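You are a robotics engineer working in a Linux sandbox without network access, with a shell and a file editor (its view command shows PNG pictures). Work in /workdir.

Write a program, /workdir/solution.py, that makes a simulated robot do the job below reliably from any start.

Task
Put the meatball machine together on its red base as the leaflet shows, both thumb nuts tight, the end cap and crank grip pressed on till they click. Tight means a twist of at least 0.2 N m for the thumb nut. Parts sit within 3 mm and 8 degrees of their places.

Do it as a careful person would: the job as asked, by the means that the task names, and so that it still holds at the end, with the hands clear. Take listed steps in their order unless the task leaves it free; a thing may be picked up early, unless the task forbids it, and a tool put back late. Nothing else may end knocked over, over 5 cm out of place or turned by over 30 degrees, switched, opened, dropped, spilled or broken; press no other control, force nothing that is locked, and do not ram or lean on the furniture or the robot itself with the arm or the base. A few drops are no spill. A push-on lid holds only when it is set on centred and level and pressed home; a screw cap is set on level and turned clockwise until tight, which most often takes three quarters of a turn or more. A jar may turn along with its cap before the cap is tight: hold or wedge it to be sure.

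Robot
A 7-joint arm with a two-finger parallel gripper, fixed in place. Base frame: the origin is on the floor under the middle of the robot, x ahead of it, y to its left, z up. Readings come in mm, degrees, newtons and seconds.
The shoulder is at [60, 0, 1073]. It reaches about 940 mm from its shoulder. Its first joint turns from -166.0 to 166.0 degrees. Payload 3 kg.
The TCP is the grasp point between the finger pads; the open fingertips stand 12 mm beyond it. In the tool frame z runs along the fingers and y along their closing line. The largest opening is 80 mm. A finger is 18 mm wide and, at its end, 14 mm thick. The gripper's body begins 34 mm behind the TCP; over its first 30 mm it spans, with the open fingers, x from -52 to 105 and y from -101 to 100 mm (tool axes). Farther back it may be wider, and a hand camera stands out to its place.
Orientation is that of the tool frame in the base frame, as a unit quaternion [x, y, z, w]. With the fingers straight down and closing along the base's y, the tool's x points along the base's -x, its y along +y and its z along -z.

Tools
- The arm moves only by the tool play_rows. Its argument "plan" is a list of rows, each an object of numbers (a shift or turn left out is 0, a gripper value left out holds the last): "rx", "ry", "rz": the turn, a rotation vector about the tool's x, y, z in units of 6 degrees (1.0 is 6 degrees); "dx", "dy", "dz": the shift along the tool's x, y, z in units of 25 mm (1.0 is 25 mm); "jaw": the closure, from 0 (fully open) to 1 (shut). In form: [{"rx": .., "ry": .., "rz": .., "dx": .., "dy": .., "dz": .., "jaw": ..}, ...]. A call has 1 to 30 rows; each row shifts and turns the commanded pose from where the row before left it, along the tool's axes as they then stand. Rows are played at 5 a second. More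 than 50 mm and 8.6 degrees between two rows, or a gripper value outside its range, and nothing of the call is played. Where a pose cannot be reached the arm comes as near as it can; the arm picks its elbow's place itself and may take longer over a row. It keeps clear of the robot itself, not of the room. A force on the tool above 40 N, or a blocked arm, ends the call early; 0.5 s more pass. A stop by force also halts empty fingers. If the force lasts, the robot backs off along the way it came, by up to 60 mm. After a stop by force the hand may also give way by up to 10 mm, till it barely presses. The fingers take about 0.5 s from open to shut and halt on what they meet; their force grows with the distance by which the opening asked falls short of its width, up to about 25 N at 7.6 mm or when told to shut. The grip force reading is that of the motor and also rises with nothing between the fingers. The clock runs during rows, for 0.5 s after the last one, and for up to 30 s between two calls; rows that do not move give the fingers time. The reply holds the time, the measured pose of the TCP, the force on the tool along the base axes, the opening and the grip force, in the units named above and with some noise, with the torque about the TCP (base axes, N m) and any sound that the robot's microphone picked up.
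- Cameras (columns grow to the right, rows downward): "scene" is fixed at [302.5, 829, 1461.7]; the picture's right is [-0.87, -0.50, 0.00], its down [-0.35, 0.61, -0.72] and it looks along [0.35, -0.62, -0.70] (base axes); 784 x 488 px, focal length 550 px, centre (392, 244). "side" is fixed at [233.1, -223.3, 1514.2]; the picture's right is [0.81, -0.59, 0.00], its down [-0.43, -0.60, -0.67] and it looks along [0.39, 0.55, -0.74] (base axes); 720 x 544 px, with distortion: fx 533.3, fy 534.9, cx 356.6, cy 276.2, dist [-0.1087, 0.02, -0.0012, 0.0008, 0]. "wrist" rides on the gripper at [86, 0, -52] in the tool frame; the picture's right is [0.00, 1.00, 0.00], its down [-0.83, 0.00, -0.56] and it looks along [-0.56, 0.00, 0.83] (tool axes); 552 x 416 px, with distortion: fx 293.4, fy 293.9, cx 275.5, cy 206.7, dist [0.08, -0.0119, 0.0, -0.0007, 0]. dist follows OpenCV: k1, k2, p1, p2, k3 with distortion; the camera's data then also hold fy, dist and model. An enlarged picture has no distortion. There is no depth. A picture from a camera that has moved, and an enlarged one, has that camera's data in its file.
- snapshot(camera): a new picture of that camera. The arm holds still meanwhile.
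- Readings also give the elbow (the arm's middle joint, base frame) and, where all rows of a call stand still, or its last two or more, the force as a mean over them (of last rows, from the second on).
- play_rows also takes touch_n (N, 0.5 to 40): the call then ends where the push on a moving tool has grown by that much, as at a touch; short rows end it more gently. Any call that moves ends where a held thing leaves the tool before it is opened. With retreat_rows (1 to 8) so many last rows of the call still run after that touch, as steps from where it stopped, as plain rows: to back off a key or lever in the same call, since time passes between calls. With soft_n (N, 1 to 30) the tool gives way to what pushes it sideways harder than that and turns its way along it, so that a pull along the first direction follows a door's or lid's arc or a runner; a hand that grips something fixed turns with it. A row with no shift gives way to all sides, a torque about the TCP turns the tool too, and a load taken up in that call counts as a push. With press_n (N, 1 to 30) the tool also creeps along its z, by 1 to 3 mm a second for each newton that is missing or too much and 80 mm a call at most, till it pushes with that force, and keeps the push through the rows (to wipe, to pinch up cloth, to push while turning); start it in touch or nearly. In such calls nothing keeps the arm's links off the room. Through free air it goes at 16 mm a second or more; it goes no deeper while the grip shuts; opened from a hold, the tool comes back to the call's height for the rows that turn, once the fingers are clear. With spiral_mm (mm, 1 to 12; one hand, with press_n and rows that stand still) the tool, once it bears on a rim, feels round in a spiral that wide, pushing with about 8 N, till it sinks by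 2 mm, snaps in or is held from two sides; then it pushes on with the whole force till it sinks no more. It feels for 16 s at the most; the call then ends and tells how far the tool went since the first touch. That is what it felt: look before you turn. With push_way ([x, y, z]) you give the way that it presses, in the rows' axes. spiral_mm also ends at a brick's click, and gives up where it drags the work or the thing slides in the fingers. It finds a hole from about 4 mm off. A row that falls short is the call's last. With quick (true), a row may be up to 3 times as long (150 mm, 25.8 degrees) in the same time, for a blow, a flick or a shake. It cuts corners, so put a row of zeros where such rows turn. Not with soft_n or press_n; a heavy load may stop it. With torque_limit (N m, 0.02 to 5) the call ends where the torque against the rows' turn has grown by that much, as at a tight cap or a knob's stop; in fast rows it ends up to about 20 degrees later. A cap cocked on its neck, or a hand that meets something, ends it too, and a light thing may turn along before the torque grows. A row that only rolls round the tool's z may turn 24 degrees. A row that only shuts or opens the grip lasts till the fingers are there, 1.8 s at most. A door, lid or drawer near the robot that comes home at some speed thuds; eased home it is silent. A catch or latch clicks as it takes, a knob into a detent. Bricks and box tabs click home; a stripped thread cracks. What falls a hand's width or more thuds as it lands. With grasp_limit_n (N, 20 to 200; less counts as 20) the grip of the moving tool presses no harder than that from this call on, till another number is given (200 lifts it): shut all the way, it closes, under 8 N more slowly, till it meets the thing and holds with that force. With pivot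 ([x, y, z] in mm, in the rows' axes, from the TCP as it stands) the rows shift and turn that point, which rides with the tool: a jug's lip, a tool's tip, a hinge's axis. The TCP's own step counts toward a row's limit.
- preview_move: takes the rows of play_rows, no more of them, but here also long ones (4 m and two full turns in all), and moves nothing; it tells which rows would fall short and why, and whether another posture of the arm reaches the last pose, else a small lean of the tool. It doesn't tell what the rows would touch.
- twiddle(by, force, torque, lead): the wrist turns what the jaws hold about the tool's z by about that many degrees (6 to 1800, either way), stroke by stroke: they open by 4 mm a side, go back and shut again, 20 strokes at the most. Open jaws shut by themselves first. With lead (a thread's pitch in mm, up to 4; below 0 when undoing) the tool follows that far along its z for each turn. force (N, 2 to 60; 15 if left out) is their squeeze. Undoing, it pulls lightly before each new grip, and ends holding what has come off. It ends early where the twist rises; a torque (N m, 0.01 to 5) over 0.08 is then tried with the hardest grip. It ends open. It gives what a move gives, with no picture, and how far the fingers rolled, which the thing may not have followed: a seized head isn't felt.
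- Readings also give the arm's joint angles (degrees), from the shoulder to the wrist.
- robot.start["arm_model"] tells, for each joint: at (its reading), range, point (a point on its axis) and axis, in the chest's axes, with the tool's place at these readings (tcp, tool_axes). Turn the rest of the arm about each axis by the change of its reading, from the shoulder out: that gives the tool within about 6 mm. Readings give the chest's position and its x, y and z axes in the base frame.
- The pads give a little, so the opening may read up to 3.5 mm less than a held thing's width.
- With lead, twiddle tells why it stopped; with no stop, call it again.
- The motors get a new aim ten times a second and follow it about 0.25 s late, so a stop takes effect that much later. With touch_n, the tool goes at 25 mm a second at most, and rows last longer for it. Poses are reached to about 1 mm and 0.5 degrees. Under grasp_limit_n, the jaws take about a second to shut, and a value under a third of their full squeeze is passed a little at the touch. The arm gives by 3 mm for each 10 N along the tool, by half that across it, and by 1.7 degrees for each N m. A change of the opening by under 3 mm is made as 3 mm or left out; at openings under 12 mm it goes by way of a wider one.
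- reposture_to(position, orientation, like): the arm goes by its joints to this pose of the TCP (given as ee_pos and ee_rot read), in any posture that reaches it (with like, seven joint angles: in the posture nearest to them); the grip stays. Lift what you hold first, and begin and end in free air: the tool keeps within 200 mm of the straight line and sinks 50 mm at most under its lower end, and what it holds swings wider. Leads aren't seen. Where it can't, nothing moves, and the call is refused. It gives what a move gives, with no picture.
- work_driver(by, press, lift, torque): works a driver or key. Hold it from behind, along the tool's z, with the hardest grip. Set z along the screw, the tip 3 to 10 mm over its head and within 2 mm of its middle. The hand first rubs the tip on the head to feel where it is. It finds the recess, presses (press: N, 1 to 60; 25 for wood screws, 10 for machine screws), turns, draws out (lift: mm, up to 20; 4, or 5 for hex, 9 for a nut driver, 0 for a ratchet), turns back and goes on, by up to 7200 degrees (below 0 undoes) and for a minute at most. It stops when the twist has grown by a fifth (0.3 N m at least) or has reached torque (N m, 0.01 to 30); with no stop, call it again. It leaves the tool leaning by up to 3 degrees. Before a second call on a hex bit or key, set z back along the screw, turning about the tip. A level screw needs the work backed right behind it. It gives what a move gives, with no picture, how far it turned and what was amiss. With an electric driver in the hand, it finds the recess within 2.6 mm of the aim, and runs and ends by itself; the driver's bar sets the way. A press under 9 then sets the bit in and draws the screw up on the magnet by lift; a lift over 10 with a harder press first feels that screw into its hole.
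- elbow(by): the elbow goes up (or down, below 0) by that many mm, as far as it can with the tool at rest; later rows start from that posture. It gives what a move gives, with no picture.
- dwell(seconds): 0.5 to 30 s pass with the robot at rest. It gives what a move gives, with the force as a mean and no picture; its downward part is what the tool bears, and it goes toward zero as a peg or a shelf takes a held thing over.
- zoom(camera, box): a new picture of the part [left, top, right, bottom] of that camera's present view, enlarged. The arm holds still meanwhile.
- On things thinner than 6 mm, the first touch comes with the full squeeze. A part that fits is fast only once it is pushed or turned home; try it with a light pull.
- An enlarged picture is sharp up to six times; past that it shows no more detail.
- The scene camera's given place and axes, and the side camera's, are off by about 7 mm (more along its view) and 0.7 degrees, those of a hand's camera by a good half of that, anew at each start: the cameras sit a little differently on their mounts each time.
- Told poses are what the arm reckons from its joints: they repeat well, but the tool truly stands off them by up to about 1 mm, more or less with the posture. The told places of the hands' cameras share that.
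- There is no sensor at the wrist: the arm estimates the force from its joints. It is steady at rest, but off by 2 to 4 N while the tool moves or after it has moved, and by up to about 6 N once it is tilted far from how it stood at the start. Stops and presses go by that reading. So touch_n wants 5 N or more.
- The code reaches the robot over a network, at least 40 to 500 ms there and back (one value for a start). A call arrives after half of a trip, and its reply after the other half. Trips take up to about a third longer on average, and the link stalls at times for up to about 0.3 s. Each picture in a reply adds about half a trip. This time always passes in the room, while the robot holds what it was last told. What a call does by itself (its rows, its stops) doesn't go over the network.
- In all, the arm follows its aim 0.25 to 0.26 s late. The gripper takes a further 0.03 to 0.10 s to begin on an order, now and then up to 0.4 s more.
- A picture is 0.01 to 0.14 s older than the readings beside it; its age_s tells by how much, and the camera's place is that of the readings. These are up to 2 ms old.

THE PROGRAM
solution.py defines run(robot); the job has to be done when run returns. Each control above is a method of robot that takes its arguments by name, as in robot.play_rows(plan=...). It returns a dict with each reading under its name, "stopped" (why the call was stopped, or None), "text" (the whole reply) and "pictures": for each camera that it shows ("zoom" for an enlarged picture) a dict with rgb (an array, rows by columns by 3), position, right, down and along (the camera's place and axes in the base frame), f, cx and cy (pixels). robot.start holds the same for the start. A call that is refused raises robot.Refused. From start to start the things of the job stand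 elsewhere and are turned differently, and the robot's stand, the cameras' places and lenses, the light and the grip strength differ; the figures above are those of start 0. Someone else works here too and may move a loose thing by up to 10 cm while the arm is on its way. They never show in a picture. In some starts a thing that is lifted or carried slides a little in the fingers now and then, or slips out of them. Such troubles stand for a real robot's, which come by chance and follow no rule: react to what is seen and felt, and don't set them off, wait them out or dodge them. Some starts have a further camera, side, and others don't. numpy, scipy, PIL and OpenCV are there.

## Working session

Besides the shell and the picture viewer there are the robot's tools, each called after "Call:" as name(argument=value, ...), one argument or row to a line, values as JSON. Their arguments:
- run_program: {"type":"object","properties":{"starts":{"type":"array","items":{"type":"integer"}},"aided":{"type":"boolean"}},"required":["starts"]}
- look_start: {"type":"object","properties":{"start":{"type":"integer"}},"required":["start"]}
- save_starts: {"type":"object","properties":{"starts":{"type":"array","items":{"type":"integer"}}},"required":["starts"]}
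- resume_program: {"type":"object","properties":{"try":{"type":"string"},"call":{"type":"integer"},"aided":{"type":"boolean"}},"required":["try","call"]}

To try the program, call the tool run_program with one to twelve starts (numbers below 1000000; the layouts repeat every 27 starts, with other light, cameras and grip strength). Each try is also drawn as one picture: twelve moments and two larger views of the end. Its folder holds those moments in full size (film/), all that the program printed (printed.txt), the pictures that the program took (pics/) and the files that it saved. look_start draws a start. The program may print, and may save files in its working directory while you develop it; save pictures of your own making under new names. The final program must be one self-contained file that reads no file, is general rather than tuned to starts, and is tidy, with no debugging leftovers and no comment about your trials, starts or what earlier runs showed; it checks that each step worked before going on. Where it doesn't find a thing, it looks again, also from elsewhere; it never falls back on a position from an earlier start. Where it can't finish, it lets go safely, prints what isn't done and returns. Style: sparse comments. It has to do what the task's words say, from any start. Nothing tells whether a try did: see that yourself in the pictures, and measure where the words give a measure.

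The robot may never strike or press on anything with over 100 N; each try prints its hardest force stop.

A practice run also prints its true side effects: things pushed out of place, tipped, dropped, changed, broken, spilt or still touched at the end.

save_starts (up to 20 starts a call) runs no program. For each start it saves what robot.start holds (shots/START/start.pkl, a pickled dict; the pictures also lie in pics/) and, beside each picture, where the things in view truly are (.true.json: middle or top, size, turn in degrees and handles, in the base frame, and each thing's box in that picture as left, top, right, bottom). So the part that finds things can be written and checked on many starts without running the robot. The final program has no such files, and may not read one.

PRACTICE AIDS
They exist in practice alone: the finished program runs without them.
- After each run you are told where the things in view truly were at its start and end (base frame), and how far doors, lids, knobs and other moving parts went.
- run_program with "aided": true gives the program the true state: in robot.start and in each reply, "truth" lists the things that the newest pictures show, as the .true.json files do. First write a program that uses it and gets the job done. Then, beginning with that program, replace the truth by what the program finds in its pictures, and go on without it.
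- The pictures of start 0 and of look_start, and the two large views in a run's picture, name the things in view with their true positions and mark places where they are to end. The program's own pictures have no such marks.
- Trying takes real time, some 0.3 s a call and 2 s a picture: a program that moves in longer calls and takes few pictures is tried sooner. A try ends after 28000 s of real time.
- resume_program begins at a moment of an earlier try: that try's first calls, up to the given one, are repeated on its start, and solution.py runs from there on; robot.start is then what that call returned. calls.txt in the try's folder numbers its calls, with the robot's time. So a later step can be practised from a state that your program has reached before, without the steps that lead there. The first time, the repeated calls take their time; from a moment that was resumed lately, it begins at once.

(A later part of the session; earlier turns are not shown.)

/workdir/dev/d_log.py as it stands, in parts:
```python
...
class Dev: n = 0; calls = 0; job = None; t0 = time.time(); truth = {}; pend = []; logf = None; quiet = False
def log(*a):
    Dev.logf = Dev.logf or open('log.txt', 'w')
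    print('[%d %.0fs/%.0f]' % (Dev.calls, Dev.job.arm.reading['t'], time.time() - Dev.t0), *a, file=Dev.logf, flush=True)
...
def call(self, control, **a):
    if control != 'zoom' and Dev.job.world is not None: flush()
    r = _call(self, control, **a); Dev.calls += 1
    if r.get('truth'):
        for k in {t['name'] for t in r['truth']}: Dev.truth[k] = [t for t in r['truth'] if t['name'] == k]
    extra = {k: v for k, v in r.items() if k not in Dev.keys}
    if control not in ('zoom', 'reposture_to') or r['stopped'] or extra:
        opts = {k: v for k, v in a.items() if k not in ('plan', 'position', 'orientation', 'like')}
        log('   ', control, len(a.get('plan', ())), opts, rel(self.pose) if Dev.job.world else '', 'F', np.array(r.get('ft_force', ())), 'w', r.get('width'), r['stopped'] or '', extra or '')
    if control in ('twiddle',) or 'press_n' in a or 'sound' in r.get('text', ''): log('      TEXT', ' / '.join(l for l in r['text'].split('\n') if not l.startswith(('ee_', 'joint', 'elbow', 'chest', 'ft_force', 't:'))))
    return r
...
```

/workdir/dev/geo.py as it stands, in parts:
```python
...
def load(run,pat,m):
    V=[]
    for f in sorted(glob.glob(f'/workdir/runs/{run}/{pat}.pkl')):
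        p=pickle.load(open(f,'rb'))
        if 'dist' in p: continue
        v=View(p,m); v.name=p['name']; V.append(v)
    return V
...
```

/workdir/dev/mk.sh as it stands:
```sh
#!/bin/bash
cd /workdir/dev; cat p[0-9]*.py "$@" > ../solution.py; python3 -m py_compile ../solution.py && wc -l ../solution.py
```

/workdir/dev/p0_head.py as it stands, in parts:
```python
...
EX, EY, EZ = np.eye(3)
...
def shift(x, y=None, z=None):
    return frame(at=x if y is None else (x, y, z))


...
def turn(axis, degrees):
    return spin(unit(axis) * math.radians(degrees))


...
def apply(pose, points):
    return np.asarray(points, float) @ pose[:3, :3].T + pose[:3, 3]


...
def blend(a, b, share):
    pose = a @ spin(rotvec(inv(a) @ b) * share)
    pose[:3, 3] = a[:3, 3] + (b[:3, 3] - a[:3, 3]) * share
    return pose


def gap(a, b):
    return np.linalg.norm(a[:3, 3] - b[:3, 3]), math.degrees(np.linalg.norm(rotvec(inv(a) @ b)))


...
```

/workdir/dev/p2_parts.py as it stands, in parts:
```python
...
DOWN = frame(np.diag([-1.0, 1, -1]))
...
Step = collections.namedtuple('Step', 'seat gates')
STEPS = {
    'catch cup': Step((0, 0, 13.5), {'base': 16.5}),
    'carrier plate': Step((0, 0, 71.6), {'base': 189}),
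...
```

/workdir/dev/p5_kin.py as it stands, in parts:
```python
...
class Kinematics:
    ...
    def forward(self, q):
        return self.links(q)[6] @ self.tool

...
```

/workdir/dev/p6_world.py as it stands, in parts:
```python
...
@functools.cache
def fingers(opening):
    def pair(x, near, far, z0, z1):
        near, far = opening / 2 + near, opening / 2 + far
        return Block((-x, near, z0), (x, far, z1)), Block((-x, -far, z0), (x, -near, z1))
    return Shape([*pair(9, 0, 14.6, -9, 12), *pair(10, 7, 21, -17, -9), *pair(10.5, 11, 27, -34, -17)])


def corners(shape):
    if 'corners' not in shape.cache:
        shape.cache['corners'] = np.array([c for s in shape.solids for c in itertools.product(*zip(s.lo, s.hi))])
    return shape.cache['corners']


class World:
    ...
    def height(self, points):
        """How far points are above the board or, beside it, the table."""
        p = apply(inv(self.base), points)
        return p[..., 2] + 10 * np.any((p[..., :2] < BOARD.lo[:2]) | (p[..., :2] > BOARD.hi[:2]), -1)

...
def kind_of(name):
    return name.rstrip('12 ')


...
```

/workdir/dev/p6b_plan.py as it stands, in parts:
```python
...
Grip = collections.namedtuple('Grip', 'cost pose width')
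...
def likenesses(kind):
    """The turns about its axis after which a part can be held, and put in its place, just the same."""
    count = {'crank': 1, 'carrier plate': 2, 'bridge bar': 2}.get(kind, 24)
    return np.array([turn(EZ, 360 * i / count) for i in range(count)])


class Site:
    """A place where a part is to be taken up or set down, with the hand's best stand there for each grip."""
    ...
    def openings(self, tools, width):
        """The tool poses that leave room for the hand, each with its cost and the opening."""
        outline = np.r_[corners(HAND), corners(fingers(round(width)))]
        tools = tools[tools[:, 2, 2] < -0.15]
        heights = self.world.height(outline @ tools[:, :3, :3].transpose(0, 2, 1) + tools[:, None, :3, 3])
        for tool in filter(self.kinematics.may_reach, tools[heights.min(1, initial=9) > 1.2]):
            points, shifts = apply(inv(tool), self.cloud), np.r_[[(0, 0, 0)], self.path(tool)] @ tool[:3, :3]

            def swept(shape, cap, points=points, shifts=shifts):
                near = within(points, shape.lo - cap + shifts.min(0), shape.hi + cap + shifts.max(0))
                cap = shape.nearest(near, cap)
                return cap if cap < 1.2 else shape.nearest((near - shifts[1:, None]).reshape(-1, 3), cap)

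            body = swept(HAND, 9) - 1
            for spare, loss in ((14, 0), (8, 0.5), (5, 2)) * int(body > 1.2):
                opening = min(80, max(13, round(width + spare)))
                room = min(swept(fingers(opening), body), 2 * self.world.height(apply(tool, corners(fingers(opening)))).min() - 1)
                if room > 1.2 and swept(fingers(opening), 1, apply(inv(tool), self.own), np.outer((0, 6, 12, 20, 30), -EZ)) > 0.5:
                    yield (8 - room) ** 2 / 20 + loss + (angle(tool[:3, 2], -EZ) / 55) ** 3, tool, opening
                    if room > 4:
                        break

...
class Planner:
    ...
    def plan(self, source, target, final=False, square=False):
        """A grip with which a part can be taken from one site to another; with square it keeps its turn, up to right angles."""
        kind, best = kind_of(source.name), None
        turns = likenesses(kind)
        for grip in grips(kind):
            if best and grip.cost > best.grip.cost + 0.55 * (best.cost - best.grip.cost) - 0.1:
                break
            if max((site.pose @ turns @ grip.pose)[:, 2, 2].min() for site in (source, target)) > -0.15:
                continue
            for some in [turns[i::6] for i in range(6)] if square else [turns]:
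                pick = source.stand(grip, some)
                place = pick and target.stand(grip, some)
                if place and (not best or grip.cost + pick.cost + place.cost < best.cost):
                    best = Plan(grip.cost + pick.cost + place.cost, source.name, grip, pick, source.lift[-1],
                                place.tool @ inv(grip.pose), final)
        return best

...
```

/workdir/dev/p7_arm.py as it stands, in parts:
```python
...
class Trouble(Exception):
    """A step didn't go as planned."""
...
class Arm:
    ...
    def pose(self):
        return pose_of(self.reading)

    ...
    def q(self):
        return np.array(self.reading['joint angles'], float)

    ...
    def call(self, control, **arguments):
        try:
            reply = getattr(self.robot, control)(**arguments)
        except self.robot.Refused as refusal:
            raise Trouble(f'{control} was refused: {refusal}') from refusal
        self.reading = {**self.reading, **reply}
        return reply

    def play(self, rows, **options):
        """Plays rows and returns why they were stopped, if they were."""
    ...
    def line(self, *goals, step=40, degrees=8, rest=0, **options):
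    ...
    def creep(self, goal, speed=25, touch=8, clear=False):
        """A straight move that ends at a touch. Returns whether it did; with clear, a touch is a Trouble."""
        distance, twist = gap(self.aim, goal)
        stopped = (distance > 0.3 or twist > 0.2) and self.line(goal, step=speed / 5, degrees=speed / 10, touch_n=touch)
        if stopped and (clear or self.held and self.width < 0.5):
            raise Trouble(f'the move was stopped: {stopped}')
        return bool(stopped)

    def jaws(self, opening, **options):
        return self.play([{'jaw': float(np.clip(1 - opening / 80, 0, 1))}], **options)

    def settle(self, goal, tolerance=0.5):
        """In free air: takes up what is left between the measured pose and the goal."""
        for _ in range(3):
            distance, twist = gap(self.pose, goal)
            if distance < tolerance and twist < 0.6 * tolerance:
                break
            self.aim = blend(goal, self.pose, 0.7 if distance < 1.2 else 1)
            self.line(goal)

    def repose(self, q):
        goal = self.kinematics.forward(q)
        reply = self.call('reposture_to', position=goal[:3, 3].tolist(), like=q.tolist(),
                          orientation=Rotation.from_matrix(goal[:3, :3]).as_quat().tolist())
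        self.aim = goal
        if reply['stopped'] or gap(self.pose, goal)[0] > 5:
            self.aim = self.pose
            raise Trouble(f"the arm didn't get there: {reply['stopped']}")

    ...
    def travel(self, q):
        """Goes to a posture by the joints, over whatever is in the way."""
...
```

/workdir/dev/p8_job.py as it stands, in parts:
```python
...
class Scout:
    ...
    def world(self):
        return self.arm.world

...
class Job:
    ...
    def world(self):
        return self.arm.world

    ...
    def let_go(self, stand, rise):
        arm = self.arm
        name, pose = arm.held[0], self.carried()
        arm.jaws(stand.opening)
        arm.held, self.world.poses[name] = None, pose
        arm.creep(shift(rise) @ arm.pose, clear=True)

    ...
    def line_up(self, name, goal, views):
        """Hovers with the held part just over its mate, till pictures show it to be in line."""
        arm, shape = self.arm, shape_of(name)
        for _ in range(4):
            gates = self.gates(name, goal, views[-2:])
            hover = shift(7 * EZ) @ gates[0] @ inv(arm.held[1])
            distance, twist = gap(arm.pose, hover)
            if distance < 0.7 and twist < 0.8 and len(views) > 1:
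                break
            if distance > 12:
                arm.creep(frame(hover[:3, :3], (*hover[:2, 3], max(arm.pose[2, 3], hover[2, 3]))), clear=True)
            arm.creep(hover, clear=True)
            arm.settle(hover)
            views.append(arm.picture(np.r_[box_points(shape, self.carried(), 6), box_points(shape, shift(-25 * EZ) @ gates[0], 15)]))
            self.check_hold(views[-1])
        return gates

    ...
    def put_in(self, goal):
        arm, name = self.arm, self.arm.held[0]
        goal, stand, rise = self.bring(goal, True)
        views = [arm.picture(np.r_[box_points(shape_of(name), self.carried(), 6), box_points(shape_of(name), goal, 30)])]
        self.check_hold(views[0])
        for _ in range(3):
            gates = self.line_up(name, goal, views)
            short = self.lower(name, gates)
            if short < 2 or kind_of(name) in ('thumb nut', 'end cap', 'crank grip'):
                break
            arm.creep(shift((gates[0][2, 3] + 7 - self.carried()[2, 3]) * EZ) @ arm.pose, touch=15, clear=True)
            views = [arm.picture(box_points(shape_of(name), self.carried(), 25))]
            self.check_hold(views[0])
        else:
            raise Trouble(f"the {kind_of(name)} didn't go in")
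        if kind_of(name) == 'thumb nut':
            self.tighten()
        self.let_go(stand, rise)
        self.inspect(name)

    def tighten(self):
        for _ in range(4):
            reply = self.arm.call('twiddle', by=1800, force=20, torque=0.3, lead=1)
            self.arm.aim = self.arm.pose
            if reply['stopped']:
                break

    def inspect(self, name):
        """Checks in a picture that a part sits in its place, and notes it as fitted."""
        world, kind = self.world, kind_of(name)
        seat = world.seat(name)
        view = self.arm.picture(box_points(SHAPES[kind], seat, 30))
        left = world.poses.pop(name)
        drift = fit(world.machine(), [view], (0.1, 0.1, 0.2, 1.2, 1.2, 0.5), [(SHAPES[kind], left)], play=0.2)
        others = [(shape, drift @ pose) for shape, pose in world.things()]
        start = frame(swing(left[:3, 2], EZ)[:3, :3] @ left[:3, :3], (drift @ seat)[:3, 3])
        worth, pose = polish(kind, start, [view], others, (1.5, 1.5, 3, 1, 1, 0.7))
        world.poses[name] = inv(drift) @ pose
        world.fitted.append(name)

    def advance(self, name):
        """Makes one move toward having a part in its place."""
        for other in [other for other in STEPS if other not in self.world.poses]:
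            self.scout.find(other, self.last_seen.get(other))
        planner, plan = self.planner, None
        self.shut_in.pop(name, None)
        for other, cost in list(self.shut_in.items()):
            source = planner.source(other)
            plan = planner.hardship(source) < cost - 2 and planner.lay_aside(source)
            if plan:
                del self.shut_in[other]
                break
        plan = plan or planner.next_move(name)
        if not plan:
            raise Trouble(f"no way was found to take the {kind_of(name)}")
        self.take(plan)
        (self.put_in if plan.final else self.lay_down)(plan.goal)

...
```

```bash
cd /workdir/dev && python3 - <<'E'
import re
def sub(f,a,b,n=1):
    s=open(f).read(); assert s.count(a)>=1,(f,a); open(f,'w').write(s.replace(a,b) if n==0 else s.replace(a,b,n))
sub('p6_world.py','''def fingers(opening):
    def pair(x, near, far, z0, z1):
        near, far = opening / 2 + near, opening / 2 + far
''','''def fingers(opening, travel=0):
    """The fingers at an opening, with the room that they pass through in closing by travel."""
    def pair(x, near, far, z0, z1):
        near, far = (opening - travel) / 2 + near, opening / 2 + far
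''')
sub('p6b_plan.py','''                room = min(swept(fingers(opening), body), 2 * self.world.height(apply(tool, corners(fingers(opening)))).min() - 1)
''','''                jaws = fingers(opening, opening - round(width))
                room = min(swept(jaws, body), 2 * self.world.height(apply(tool, corners(jaws))).min() - 1)
''')
sub('p6b_plan.py','''            if max((site.pose''','''            if final and kind == 'thumb nut' and grip.pose[2, 2] > -0.999:
                continue
            if max((site.pose''')
sub('p2_parts.py',"Step((0, 0, 13.5), {'base': 16.5})","Step((0, 0, 15.5), {'base': 17})")
sub('p7_arm.py','''    def settle(self, goal, tolerance=0.5):
        """In free air: takes up what is left between the measured pose and the goal."""
        for _ in range(3):
            distance, twist = gap(self.pose, goal)
            if distance < tolerance and twist < 0.6 * tolerance:
                break
            self.aim = blend(goal, self.pose, 0.7 if distance < 1.2 else 1)
            self.line(goal)
''','''    def settle(self, goal):
        """In free air: takes up what is left between the measured pose and the goal, beyond the joints' play."""
        for _ in range(2):
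            distance, twist = gap(self.pose, goal)
            if distance < 1.2 and twist < 0.8:
                break
            self.aim = blend(self.pose, goal, min(0.5, 0.6 / distance))
            self.line(goal)
''')
sub('p8_job.py',"if distance < 0.7 and twist < 0.8 and len(views) > 1:","if distance < 1.4 and twist < 1 and len(views) > 1:")
sub('p8_job.py','''            self.tighten()
        self.let_go(stand, rise)
        self.inspect(name)
''','''            self.tighten()
        if kind_of(name) in ('end cap', 'crank grip'):
            for force in (10, 20, 30):
                self.arm.play([{'dz': 0.0}] * 8, press_n=force)
            self.arm.aim = self.arm.pose
        self.let_go(stand, rise)
        self.inspect(name)

    def square_up(self):
        """Turns the spindle till the flats of its square face along the base."""
        arm, name = self.arm, 'feed spindle'
        seat = self.world.seat(name)
        site = Site(self.world, arm.kinematics, name, seat, 45 * EZ, False)
        stand = site.stand(Grip(0, shift(0, 0, 116) @ DOWN, 8), likenesses(name)[::6])
        arm.jaws(stand.opening)
        arm.travel(stand.posture)
        arm.creep(stand.tool, clear=True)
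        for _ in range(3):
            arm.jaws(0)
            if arm.width < 8.2:
                break
            arm.line(stand.tool @ turn(EZ, 25))
            arm.jaws(stand.opening)
            arm.line(stand.tool)
        arm.jaws(stand.opening)
        arm.creep(shift(45 * EZ) @ arm.pose, clear=True)
''')
sub('p8_job.py','''        planner, plan = self.planner, None
''','''        if name == 'crank':
            self.square_up()
        planner, plan = self.planner, None
''')
sub('p8_job.py',"force=20, torque=0.3, lead=1)","force=20, torque=0.26, lead=1)")
sub('d_log.py',"extra = {k: v for k, v in r.items() if k not in Dev.keys}","extra = {k: v for k, v in r.items() if k not in Dev.keys and not k.startswith(('joints allow', 'mean force')) and 'times;' not in k}")
sub('d_log.py',"r['stopped'] or '', extra or '')","(r['stopped'] or '').replace('the force on the tool changed by as much as was asked', 'TOUCH').split('; the commanded')[0], extra or '')")
E
./mk.sh d_log.py; grep -n "stopped" ../runs/009_start5/log.txt | tail -1; sed -n 100,104p ../runs/009_start5/calls.txt
```

```text
1973 ../solution.py
224:[160 280s/471]     play_rows 8 {'touch_n': 8} (0.7 -1.0 92.1 | -0.3 0.1 yaw 15) F [-0.3 -0.8  2.4] w 55.9 stopped in row 7: the force on the tool changed by as much as was asked; the commanded pose now lies on the row's line, as far along as the tool got {"joints allow a turn about the tool's z of": [230.0, -170.0], 'stopped in row 7': "the force on the tool changed by as much as was asked; the commanded pose now lies on the row's line, as far along as the tool got"}
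100 189.6 s play_rows
101 195.9 s play_rows
102 196.2 s zoom
103 199.0 s play_rows
104 200.3 s reposture_to
```

Call:
resume_program(
  try="009_start5",
  call=102,
  aided=true,
)

```text
start 5: the program ran to its end; ended at 416 s after 107 calls; force stops 0; side effects: fm hopper is still touched; picture: runs/010_start5/film.png
truly, at the start (base frame, mm): catch cup middle [358.0, 389.0, 762.0], turned 106.0 degrees; carrier plate middle [468.0, 260.0, 766.0], turned -90.0 degrees; nozzle middle [430.0, 490.0, 768.0], turned -90.0 degrees; die plate middle [650.0, 438.0, 759.0], turned 82.0 degrees; barrel middle [354.0, 509.0, 766.0], turned -37.0 degrees; feed spindle middle [563.0, 420.0, 765.0], turned 143.0 degrees; hopper middle [538.0, 586.0, 765.0], turned -174.0 degrees; bridge bar middle [402.0, 260.0, 766.0], turned -90.0 degrees; bearing bush middle [691.0, 82.0, 762.0], turned -157.0 degrees; crank middle [390.0, 109.0, 767.0], turned 141.0 degrees; thumb nut middle [552.0, 78.0, 757.0], turned 101.0 degrees; thumb nut middle [638.0, 17.0, 757.0], turned 123.0 degrees; end cap middle [430.0, -40.0, 758.0], turned -90.0 degrees; crank grip middle [564.0, 16.0, 761.0], turned 66.0 degrees; machine base middle [575.0, 260.0, 844.0], turned -90.0 degrees; blue work board middle [540.0, 260.0, 760.0], turned -90.0 degrees
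truly, at the end (base frame, mm): catch cup middle [575.0, 261.0, 783.0], turned 177.0 degrees; carrier plate middle [575.0, 260.0, 826.0], turned 90.0 degrees; nozzle middle [575.0, 261.0, 830.0], turned -135.0 degrees; die plate middle [575.0, 261.0, 844.0], turned 73.0 degrees; barrel middle [575.0, 261.0, 865.0], turned 8.0 degrees; feed spindle middle [575.0, 261.0, 904.0], turned -135.0 degrees; hopper middle [536.0, 588.0, 813.0], turned -169.0 degrees; bridge bar middle [402.0, 260.0, 766.0], turned -90.0 degrees; bearing bush middle [691.0, 82.0, 762.0], turned -157.0 degrees; crank middle [390.0, 109.0, 767.0], turned 141.0 degrees; thumb nut middle [552.0, 78.0, 757.0], turned 101.0 degrees; thumb nut middle [638.0, 17.0, 757.0], turned 123.0 degrees; end cap middle [430.0, -40.0, 758.0], turned -90.0 degrees; crank grip middle [564.0, 16.0, 761.0], turned 66.0 degrees; red t-shirt middle [542.0, 752.0, 784.0], its own corners (two of the hem, then the upper outer ends) [[550.0, 658.0, 743.0], [523.0, 763.0, 742.0], [671.0, 672.0, 752.0], [483.0, 683.0, 741.0]], the middle of its top edge [574.0, 863.0, 745.0], 12% lying open; blue work board middle [540.0, 260.0, 760.0], turned -90.0 degrees
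^^^^^^^^^^^^^
  File "solution.py", line 1451, in travel
    self.repose(via)
    ~~~~~~~~~~~^^^^^
  File "solution.py", line 1406, in repose
    reply = self.call('reposture_to', position=goal[:3, 3].tolist(), like=q.tolist(),
                      orientation=Rotation.from_matrix(goal[:3, :3]).as_quat().tolist())
  File "solution.py", line 1909, in call
    r = _call(self, control, **a); Dev.calls += 1
  File "solution.py", line 1359, in call
    raise Trouble(f'{control} was refused: {refusal}') from refusal
<run_path>.Trouble: reposture_to was refused: it found no way there; nothing moved

fitted 6 real 733 s
```

```bash
cd /workdir; cat > dev/lg.sh <<'E'
#!/bin/bash
# lg.sh run [full]
if [ -n "$2" ]; then sed -e 's/{.stopped in row.*//' /workdir/runs/$1/log.txt | cut -c1-210; else grep -v -e ' play_rows ' -e ' picture v' -e '^  File' -e '^    ' /workdir/runs/$1/log.txt | cut -c1-200; fi
E
chmod +x dev/lg.sh; dev/lg.sh 010_start5; dev/lg.sh 010_start5 f | grep -B14 -m1 TROUBLE
```

```text
[102 196s/245] RESUMED /workdir/runs/009_start5/state0102.pkl
[102 196s/245] ADVANCE nozzle
[102 196s/248]   TAKE nozzle final cost 1.7 w 56.0 open 70 tau 0 (-229.8 -145.0 2.2 | 0.0 -0.0 yaw 90) q [ 53.  27.   0. 113.   0.  40. -52.]
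[106 206s/259]   resting 0.68 (-229.8 -144.6 1.7 | 0.0 -0.1 yaw 90) err [-0.2  0.5 -0.1] tilt 0
[108 210s/264]   resting 0.67 (-229.8 -144.6 1.6 | 0.0 -0.1 yaw 90) err [-0.2  0.5 -0.2] tilt 0
[113 219s/281]   hold q [55.7 55.9] moved [ 0.1 -0.7 -0.5] rot [ 0.1  0.1 -0. ] (-229.7 -144.5 51.3 | -0.1 -0.3 yaw 90) err [-0.1  0.6 -0.5] tilt 0
[115 225s/290]   brought, stand 0.6 open 70 (-0.4 -0.5 96.2 | -0.1 -0.1 yaw -30) q [ 27.  10.  -1. 118.   0.  51. -34.]
[116 225s/291]   hold q [50.5 50.6] moved [ 0.4  0.  -0.3] rot [-0.1 -0.   0. ] (1.3 -0.0 202.9 | 0.0 0.1 yaw 45) err [0.7 0.4 0. ] tilt 0
[116 225s/291]   gates (0.6 -0.1 79.5 | 0.0 0.0 yaw 45)
[120 234s/308]   hold q [52.9 53. ] moved [-0.2  0.1  0.5] rot [-0.  0.  0.] (0.1 -0.7 85.1 | -0.0 0.1 yaw 45) err [0.6 0.6 0.2] tilt 0
[120 234s/309]   gates (0.5 -0.1 79.4 | 0.0 0.0 yaw 45)
[122 236s/313]   hold q [51.9 51.8] moved [-0.1  0.3 -0.4] rot [-0.  -0.1  0. ] (-0.0 -0.7 86.0 | 0.1 0.1 yaw 45) err [0.5 0.6 0.1] tilt 0
[122 236s/313]   gates (0.1 -0.1 79.4 | 0.0 0.0 yaw 45)
[124 242s/322]   LOWER short 0.3 (-0.1 0.3 63.8 | 0.1 0.0 yaw 45)
[127 250s/336]   INSPECT nozzle [51.3] (-0.2 0.3 63.7 | 0.0 -0.0 yaw 45) err [ 0.4  0.5 -0.1] tilt 0 [[575.0, 261.0, 830.0]]
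[127 250s/336] ADVANCE die plate
[127 250s/342]   TAKE die plate final cost 4.5 w 16.0 open 30 tau 0 (-178.1 75.1 -0.8 | -0.4 0.8 yaw 172) q [ 48.  50. -16.  76.  15.  57.  82.]
[131 263s/354]   resting 0.66 (-177.8 75.3 -0.5 | 0.0 -0.1 yaw 172) err [-0.2  0.3 -0.6] tilt 0
[133 267s/358]   resting 0.64 (-177.7 75.2 -0.6 | 0.0 -0.1 yaw 172) err [-0.1  0.3 -0.7] tilt 0
[138 276s/370]   hold q [63.8 63.8] moved [-1.   0.2  0.2] rot [ 0.1 -0.4 -0.8] (-177.3 75.7 49.9 | -0.6 -0.3 yaw 173) err [ 0.1  0.8 -1.1] tilt 0
[140 280s/376]   brought, stand 1.8 open 30 (-0.7 -0.6 109.8 | -0.4 -0.2 yaw -151) q [ 27.  11.   0. 119.   1.  50.  87.]
[141 280s/377]   hold q [62.5 62.3] moved [0.2 0.1 0.5] rot [ 0.1  0.1 -0.6] (0.3 -0.1 202.2 | 0.2 0.2 yaw 166) err [ 0.8  0.3 -1.7] tilt 1
[141 280s/377]   gates (-0.5 -0.2 95.6 | 0.0 0.0 yaw 165)
[144 287s/386]   hold q [60.5 60.2] moved [-0.2  0.3 -0.2] rot [-0.1  0.7 -0.2] (-0.9 -0.2 102.9 | 0.8 0.4 yaw 165) err [ 0.7  1.1 -0.9] tilt 1
[144 287s/386]   gates (-0.3 0.1 95.6 | 0.0 0.0 yaw 165)
[146 289s/389]   hold q [60.8 60.4] moved [ 0.3  0.1 -0.2] rot [-0.1  0.3 -0.2] (-0.9 -0.2 102.8 | 0.3 0.2 yaw 165) err [ 0.6  0.  -1.1] tilt 0
[146 289s/389]   gates (-0.2 0.3 95.5 | 0.0 0.0 yaw 165)
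[148 294s/398]   LOWER short -0.0 (-0.7 0.8 83.9 | -0.2 0.1 yaw 165)
[151 302s/410]   INSPECT die plate [51.4] (-0.4 0.6 83.8 | 0.5 0.2 yaw 165) err [ 0.2  0.8 -1.1] tilt 0 [[575.0, 261.0, 844.0]]
[151 302s/410] ADVANCE barrel
[151 302s/411]   TAKE barrel final cost 0.7 w 47.8 open 62 tau 0 (-249.1 -221.1 -10.5 | 0.1 0.0 yaw 90) q [ 60.  25.   0. 119.   0.  35.  60.]
[155 308s/416]   resting 0.64 (-248.9 -220.6 -10.6 | 0.0 -0.1 yaw 90) err [-0.3  0.4 -0.3] tilt 0
[157 311s/419]   resting 0.64 (-248.8 -220.7 -10.5 | 0.0 -0.1 yaw 90) err [-0.2  0.3 -0.2] tilt 0
[162 321s/430]   hold q [50.4 49.8] moved [-0.   0.7  0.7] rot [-0.1  0.7  0. ] (-249.4 -221.4 39.5 | 0.1 0.5 yaw 90) err [ 0.2  0.9 -0.1] tilt 0
[164 326s/439]   brought, stand 0.1 open 63 (0.5 0.4 114.4 | -0.4 0.5 yaw -45) q [ 28.  11.  -2. 119.   1.  50. -19.]
[165 326s/440]   hold q [54.  54.3] moved [-0.5 -0.6 -0.2] rot [-0.1  0.9  0. ] (0.7 0.7 203.2 | -0.5 0.6 yaw 135) err [-0.1  0.4 -0.6] tilt 1
[165 326s/440]   gates (-0.3 0.2 95.6 | 0.0 0.0 yaw 135)
[169 334s/454]   hold q [58. 58.] moved [-0.3  0.2  0.2] rot [ 0.1 -0.5 -0. ] (-0.7 0.3 101.9 | 0.0 -0.4 yaw 135) err [-0.2  0.4 -0.9] tilt 1
[169 334s/455]   gates (-0.5 0.1 95.7 | 0.0 0.0 yaw 135)
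[171 338s/464]   LOWER short 0.4 (-0.6 0.3 88.5 | -0.2 0.2 yaw 135)
[174 346s/477]   INSPECT barrel [63.8] (-0.4 0.5 88.2 | 0.1 -0.0 yaw 135) err [ 0.2  0.7 -0.7] tilt 0 [[575.0, 261.0, 865.0]]
[174 346s/477] ADVANCE feed spindle
[174 346s/479]   TAKE feed spindle final cost 8.2 w 12.0 open 26 tau 80 (-115.8 -51.0 25.9 | -47.2 40.6 yaw -127) q [ 37.  59.   1.  57.   4.  87. -11.]
[178 354s/487]   resting 0.51 (-115.5 -50.8 25.9 | -47.2 40.6 yaw -127) err [ 0.   0.3 -1. ] tilt 101
[180 358s/492]   resting 0.52 (-115.5 -50.8 25.8 | -47.1 40.6 yaw -127) err [ 0.1  0.3 -1. ] tilt 101
[185 366s/507]   hold q [51.5 51.6] moved [-0.6 -0.5  0.9] rot [ 0.1 -0.3 -0.2] (-115.6 -50.8 76.8 | -47.3 40.6 yaw -127) err [-0.2  0.4 -0.6] tilt 101
[187 374s/520]   brought, stand 3.5 open 26 (2.7 8.1 159.0 | -14.7 -71.9 yaw 74) q [   6.   62.   12.   46.   39.  139. -132.]
[188 374s/521]   hold q [52.8 52.7] moved [ 1.2 -0.6 -0.6] rot [0.3 0.1 0.3] (-0.1 0.6 202.4 | -0.1 0.1 yaw -46) err [-0.8  1.1 -0.4] tilt 0
[188 374s/522]   gates (-0.5 0.9 134.8 | -0.0 0.0 yaw -45)
[191 380s/530]   hold q [50.5 50.5] moved [-0.1  0.2 -0.2] rot [ 0.1 -0.2 -0. ] (-0.7 1.0 141.4 | -0.1 0.1 yaw -45) err [-1.3  0.4 -0.4] tilt 0
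[191 380s/530]   gates (-0.7 0.7 135.0 | -0.0 0.0 yaw -45)
[194 387s/549]   LOWER short 1.4 (-0.6 0.7 93.3 | -0.1 0.2 yaw -45)
[197 394s/562]   INSPECT feed spindle [45.3] (-0.0 0.3 93.3 | -0.5 -0.1 yaw -45) err [-0.1  0.4 -0.6] tilt 0 [[575.0, 261.0, 904.0]]
[197 394s/562] ADVANCE hopper
[197 394s/564]   TAKE hopper final cost 4.2 w 4.0 open 18 tau 40 (-325.9 -37.1 0.6 | 0.6 -0.3 yaw 90) q [ 70.  55.  -8.  68. -32.  74. -56.]
[201 402s/573]   resting 0.63 (-326.3 -36.5 -0.4 | 0.0 -0.1 yaw 90) err [-0.7  0.6  0.1] tilt 0
[203 405s/612]   resting 0.62 (-326.2 -36.5 -0.3 | 0.0 -0.1 yaw 90) err [-0.6  0.6  0.2] tilt 0
[208 414s/731]   hold q [58.5 58.6] moved [-4.2 -0.4  0.4] rot [-0.  -0.3 -1.9] (-328.0 -38.6 47.3 | -0.7 1.0 yaw 91) err [-0.6  0.8 -0.2] tilt 1
[208 414s/733]   TROUBLE in bring reposture_to was refused: it found no way there; nothing moved
[208 414s/733]   TROUBLE in advance reposture_to was refused: it found no way there; nothing moved
[208 414s/733] Traceback (most recent call last):
Refused: it found no way there; nothing moved

The above exception was the direct cause of the following exception:

Traceback (most recent call last):
<run_path>.Trouble: reposture_to was refused: it found no way there; nothing moved

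[197 394s/562] ADVANCE hopper
[197 394s/564]   TAKE hopper final cost 4.2 w 4.0 open 18 tau 40 (-325.9 -37.1 0.6 | 0.6 -0.3 yaw 90) q [ 70.  55.  -8.  68. -32.  74. -56.]
[198 398s/567]     play_rows 1 {} (2.5 8.2 270.9 | -14.4 -72.2 yaw 75) F [ 0.8 -3.1  0.1] w 17.9  
[201 402s/573]     picture v027 f 442
[201 402s/573]   resting 0.63 (-326.3 -36.5 -0.4 | 0.0 -0.1 yaw 90) err [-0.7  0.6  0.1] tilt 0
[202 405s/608]     play_rows 11 {'touch_n': 8} (-311.9 -85.9 60.9 | 27.0 27.1 yaw 45) F [-1.8 -0.5  2.4] w 17.9  
[203 405s/612]     picture v028 f 361
[203 405s/612]   resting 0.62 (-326.2 -36.5 -0.3 | 0.0 -0.1 yaw 90) err [-0.6  0.6  0.2] tilt 0
[204 407s/625]     play_rows 2 {'touch_n': 8} (-308.5 -82.9 55.1 | 26.9 27.2 yaw 45) F [ 1.1 -2.   2.7] w 17.9  
[205 410s/676]     play_rows 9 {'touch_n': 8} (-297.2 -71.4 36.1 | 27.0 27.1 yaw 45) F [-1.2 -1.   1. ] w 17.9  
[206 411s/701]     play_rows 1 {} (-298.3 -71.8 38.6 | 26.9 27.3 yaw 45) F [-1.  -0.9  5.1] w 1.1  
[207 414s/730]     play_rows 11 {'touch_n': 15} (-297.2 -71.6 87.6 | 27.0 27.1 yaw 45) F [-1.3 -0.8 -1.2] w 1.1  
[208 414s/731]     picture v029 f 366
[208 414s/731]   hold q [58.5 58.6] moved [-4.2 -0.4  0.4] rot [-0.  -0.3 -1.9] (-328.0 -38.6 47.3 | -0.7 1.0 yaw 91) err [-0.6  0.8 -0.2] tilt 1
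[208 414s/733]   TROUBLE in bring reposture_to was refused: it found no way there; nothing moved
```

View /workdir/runs/010_start5/film.png

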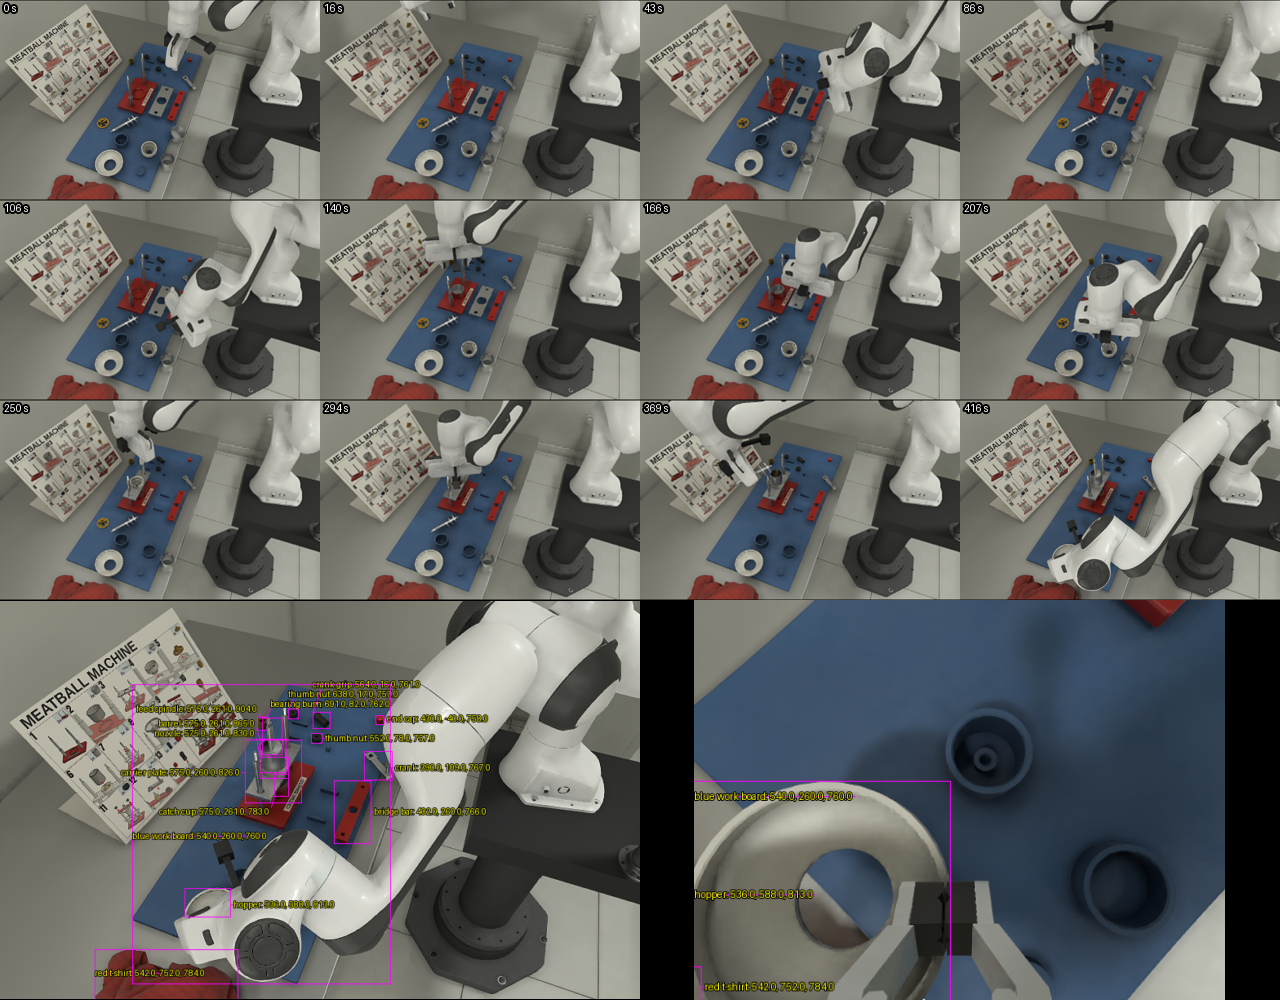

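```bash
cd /workdir/dev && head -2 ../runs/010_start5/calls.txt; tail -3 ../runs/010_start5/calls.txt; cat > sub.py <<'E'
def sub(f,a,b,n=1):
    f='/workdir/dev/'+f
    s=open(f).read(); assert s.count(a)>=1,(f,a); assert n==0 or s.count(a)==1,('many',f,a); open(f,'w').write(s.replace(a,b))
E
python3 - <<'E'
from sub import sub
sub('p7_arm.py','''    def repose(self, q):
        goal = self.kinematics.forward(q)
        reply = self.call('reposture_to', position=goal[:3, 3].tolist(), like=q.tolist(),
                          orientation=Rotation.from_matrix(goal[:3, :3]).as_quat().tolist())
        self.aim = goal
''','''    def repose(self, q, splits=3):
        """Moves the joints straight to a posture, in halves where the tool would swing wide or dip."""
        goal, half = self.kinematics.forward(q), (self.q + q) / 2
        path = np.array([self.kinematics.forward(p)[:3, 3] for p in np.linspace(self.q, q, 9)])
        swings = np.linalg.norm(path - np.linspace(path[0], path[-1], 9), axis=1).max() > 150
        try:
            if splits and (swings or path[:, 2].min() < path[[0, -1], 2].min() - 35):
                raise Trouble('the way is too long for one move')
            reply = self.call('reposture_to', position=goal[:3, 3].tolist(), like=q.tolist(),
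                              orientation=Rotation.from_matrix(goal[:3, :3]).as_quat().tolist())
        except Trouble:
            if not splits:
                raise
            self.repose(half, splits - 1)
            self.repose(q, splits - 1)
            return
        self.aim = goal
''')
sub('d_log.py',"if control not in ('zoom', 'reposture_to') or r['stopped'] or extra:","if control == 'reposture_to': extra['dq'] = np.abs(self.q - a['like']).max().round(1); extra['q'] = self.q.round()\n    if control != 'zoom':")
E
./mk.sh d_log.py
```

```text
1 4.3 s reposture_to
2 4.7 s zoom
206 411.2 s play_rows
207 414.2 s play_rows
208 414.6 s zoom
1986 ../solution.py
```

Call:
resume_program(
  try="010_start5",
  call=197,
  aided=true,
)

```text
start 5: the program crashed; ended at 394 s after 0 calls; force stops 0; side effects: none; picture: runs/011_start5/film.png
truly, at the start (base frame, mm): catch cup middle [358.0, 389.0, 762.0], turned 106.0 degrees; carrier plate middle [468.0, 260.0, 766.0], turned -90.0 degrees; nozzle middle [430.0, 490.0, 768.0], turned -90.0 degrees; die plate middle [650.0, 438.0, 759.0], turned 82.0 degrees; barrel middle [354.0, 509.0, 766.0], turned -37.0 degrees; feed spindle middle [563.0, 420.0, 765.0], turned 143.0 degrees; hopper middle [538.0, 586.0, 765.0], turned -174.0 degrees; bridge bar middle [402.0, 260.0, 766.0], turned -90.0 degrees; bearing bush middle [691.0, 82.0, 762.0], turned -157.0 degrees; crank middle [390.0, 109.0, 767.0], turned 141.0 degrees; thumb nut middle [552.0, 78.0, 757.0], turned 101.0 degrees; thumb nut middle [638.0, 17.0, 757.0], turned 123.0 degrees; end cap middle [430.0, -40.0, 758.0], turned -90.0 degrees; crank grip middle [564.0, 16.0, 761.0], turned 66.0 degrees; machine base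 middle [575.0, 260.0, 844.0], turned -90.0 degrees; blue work board middle [540.0, 260.0, 760.0], turned -90.0 degrees
truly, at the end (base frame, mm): catch cup middle [575.0, 261.0, 783.0], turned 177.0 degrees; carrier plate middle [575.0, 260.0, 826.0], turned 90.0 degrees; nozzle middle [575.0, 261.0, 830.0], turned -135.0 degrees; die plate middle [575.0, 261.0, 844.0], turned 73.0 degrees; barrel middle [575.0, 261.0, 865.0], turned 8.0 degrees; feed spindle middle [575.0, 261.0, 904.0], turned -135.0 degrees; hopper middle [538.0, 586.0, 765.0], turned -174.0 degrees; bridge bar middle [402.0, 260.0, 766.0], turned -90.0 degrees; bearing bush middle [691.0, 82.0, 762.0], turned -157.0 degrees; crank middle [390.0, 109.0, 767.0], turned 141.0 degrees; thumb nut middle [552.0, 78.0, 757.0], turned 101.0 degrees; thumb nut middle [638.0, 17.0, 757.0], turned 123.0 degrees; end cap middle [430.0, -40.0, 758.0], turned -90.0 degrees; crank grip middle [564.0, 16.0, 761.0], turned 66.0 degrees; machine base middle [575.0, 260.0, 844.0], turned -90.0 degrees; blue work board middle [540.0, 260.0, 760.0], turned -90.0 degrees
Traceback (most recent call last):
  File "solution.py", line 1974, in run
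    f, S = next((f, S) for f in files for S in [pickle.load(open(f, 'rb'))] if abs(S['t'] - robot.start['t']) < 0.3 and np.linalg.norm(S['aim'][:3, 3] - robot.start['ee_pos']) < 3)
           ~~~~^^^^^^^^^^^^^^^^^^^^^^^^^^^^^^^^^^^^^^^^^^^^^^^^^^^^^^^^^^^^^^^^^^^^^^^^^^^^^^^^^^^^^^^^^^^^^^^^^^^^^^^^^^^^^^^^^^^^^^^^^^^^^^^^^^^^^^^^^^^^^^^^^^^^^^^^^^^^^^^^^^^^^
StopIteration

During handling of the above exception, another exception occurred:

Traceback (most recent call last):
  File "solution.py", line 1985, in run
    log(traceback.format_exc()); print(traceback.format_exc()[-600:])
    ~~~^^^^^^^^^^^^^^^^^^^^^^^^
  File "solution.py", line 1892, in log
    print('[%d %.0fs/%.0f]' % (Dev.calls, Dev.job.arm.reading['t'], time.time() - Dev.t0), *a, file=Dev.logf, flush=True)
                                          ^^^^^^^^^^^
AttributeError: 'NoneType' object has no attribute 'arm'
```

```bash
cd /workdir; ls runs/010_start5/state*; python3 -c "
import pickle
S=pickle.load(open('runs/010_start5/state0197.pkl','rb')); print(S['t'],S['aim'][:3,3])"; sed -n 195,198p runs/010_start5/calls.txt; tail -2 runs/011_start5/calls.txt; dev/lg.sh 010_start5 f | grep '^\[19[5-7]'
```

```text
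runs/010_start5/state0102.pkl
runs/010_start5/state0127.pkl
runs/010_start5/state0151.pkl
runs/010_start5/state0174.pkl
runs/010_start5/state0197.pkl
393.8 [ 583.3         258.5        1022.37075538]
195 388.3 s play_rows
196 393.8 s play_rows
197 394.1 s zoom
198 397.5 s play_rows
196 393.8 s play_rows
197 394.1 s zoom
[195 388s/555]     play_rows 1 {} (2.0 8.0 161.3 | -14.4 -72.1 yaw 75) F [ 2.5 -2.1  0.4] w 25.8  
[196 394s/561]     play_rows 23 {'touch_n': 8} (2.6 8.3 271.1 | -14.4 -72.1 yaw 75) F [ 0.8 -3.1  0.1] w 25.8  
[197 394s/562]     picture v026 f 305
[197 394s/562]   INSPECT feed spindle [45.3] (-0.0 0.3 93.3 | -0.5 -0.1 yaw -45) err [-0.1  0.4 -0.6] tilt 0 [[575.0, 261.0, 904.0]]
[197 394s/562] ADVANCE hopper
[197 394s/564]   TAKE hopper final cost 4.2 w 4.0 open 18 tau 40 (-325.9 -37.1 0.6 | 0.6 -0.3 yaw 90) q [ 70.  55.  -8.  68. -32.  74. -56.]
```

```bash
cd /workdir/dev; sed -i "s/robot.start\['t'\]) < 0.3 and/robot.start['t']) < 1.5 and/" d_log.py; ./mk.sh d_log.py
```

```text
1986 ../solution.py
```

Call:
resume_program(
  try="010_start5",
  call=197,
  aided=true,
)

```text
start 5: the program ran to its end; ended at 1052 s after 169 calls; force stops 0; side effects: none; picture: runs/012_start5/film.png
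truly, at the start (base frame, mm): catch cup middle [358.0, 389.0, 762.0], turned 106.0 degrees; carrier plate middle [468.0, 260.0, 766.0], turned -90.0 degrees; nozzle middle [430.0, 490.0, 768.0], turned -90.0 degrees; die plate middle [650.0, 438.0, 759.0], turned 82.0 degrees; barrel middle [354.0, 509.0, 766.0], turned -37.0 degrees; feed spindle middle [563.0, 420.0, 765.0], turned 143.0 degrees; hopper middle [538.0, 586.0, 765.0], turned -174.0 degrees; bridge bar middle [402.0, 260.0, 766.0], turned -90.0 degrees; bearing bush middle [691.0, 82.0, 762.0], turned -157.0 degrees; crank middle [390.0, 109.0, 767.0], turned 141.0 degrees; thumb nut middle [552.0, 78.0, 757.0], turned 101.0 degrees; thumb nut middle [638.0, 17.0, 757.0], turned 123.0 degrees; end cap middle [430.0, -40.0, 758.0], turned -90.0 degrees; crank grip middle [564.0, 16.0, 761.0], turned 66.0 degrees; machine base middle [575.0, 260.0, 844.0], turned -90.0 degrees; blue work board middle [540.0, 260.0, 760.0], turned -90.0 degrees
truly, at the end (base frame, mm): catch cup middle [560.0, 274.0, 783.0], turned 174.0 degrees; carrier plate middle [560.0, 273.0, 826.0], turned 87.0 degrees; nozzle middle [560.0, 274.0, 830.0], turned -137.0 degrees; barrel middle [561.0, 274.0, 865.0], turned 5.0 degrees; feed spindle middle [560.0, 273.0, 904.0], turned -134.0 degrees; hopper middle [561.0, 273.0, 898.0], turned -39.0 degrees; bridge bar middle [560.0, 273.0, 922.0], turned 87.0 degrees; bearing bush middle [560.0, 272.0, 932.0], turned -109.0 degrees; crank middle [652.0, 151.0, 767.0], turned 29.0 degrees; thumb nut middle [557.0, 207.0, 933.0], turned -93.0 degrees; thumb nut middle [563.0, 339.0, 933.0], turned -108.0 degrees; end cap middle [432.0, 19.0, 758.0], turned -93.0 degrees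; crank grip middle [564.0, 16.0, 761.0], turned 66.0 degrees; blue work board middle [540.0, 260.0, 760.0], turned -90.0 degrees; machine base middle [560.0, 273.0, 844.0], turned -93.0 degrees
lution.py", line 1980, in run
    job.assemble()
    ~~~~~~~~~~~~^^
  File "solution.py", line 1875, in assemble
    self.advance(name)
    ~~~~~~~~~~~~^^^^^^
  File "solution.py", line 1941, in g
    try: r = f(self, *a, **k)
             ~^^^^^^^^^^^^^^^
  File "solution.py", line 1869, in advance
    self.take(plan)
    ~~~~~~~~~^^^^^^
  File "solution.py", line 1941, in g
    try: r = f(self, *a, **k)
             ~^^^^^^^^^^^^^^^
  File "solution.py", line 1684, in take
    raise Trouble(f"the fingers didn't get the {kind_of(name)}")
<run_path>.Trouble: the fingers didn't get the end cap

fitted 12 real 2416 s
```

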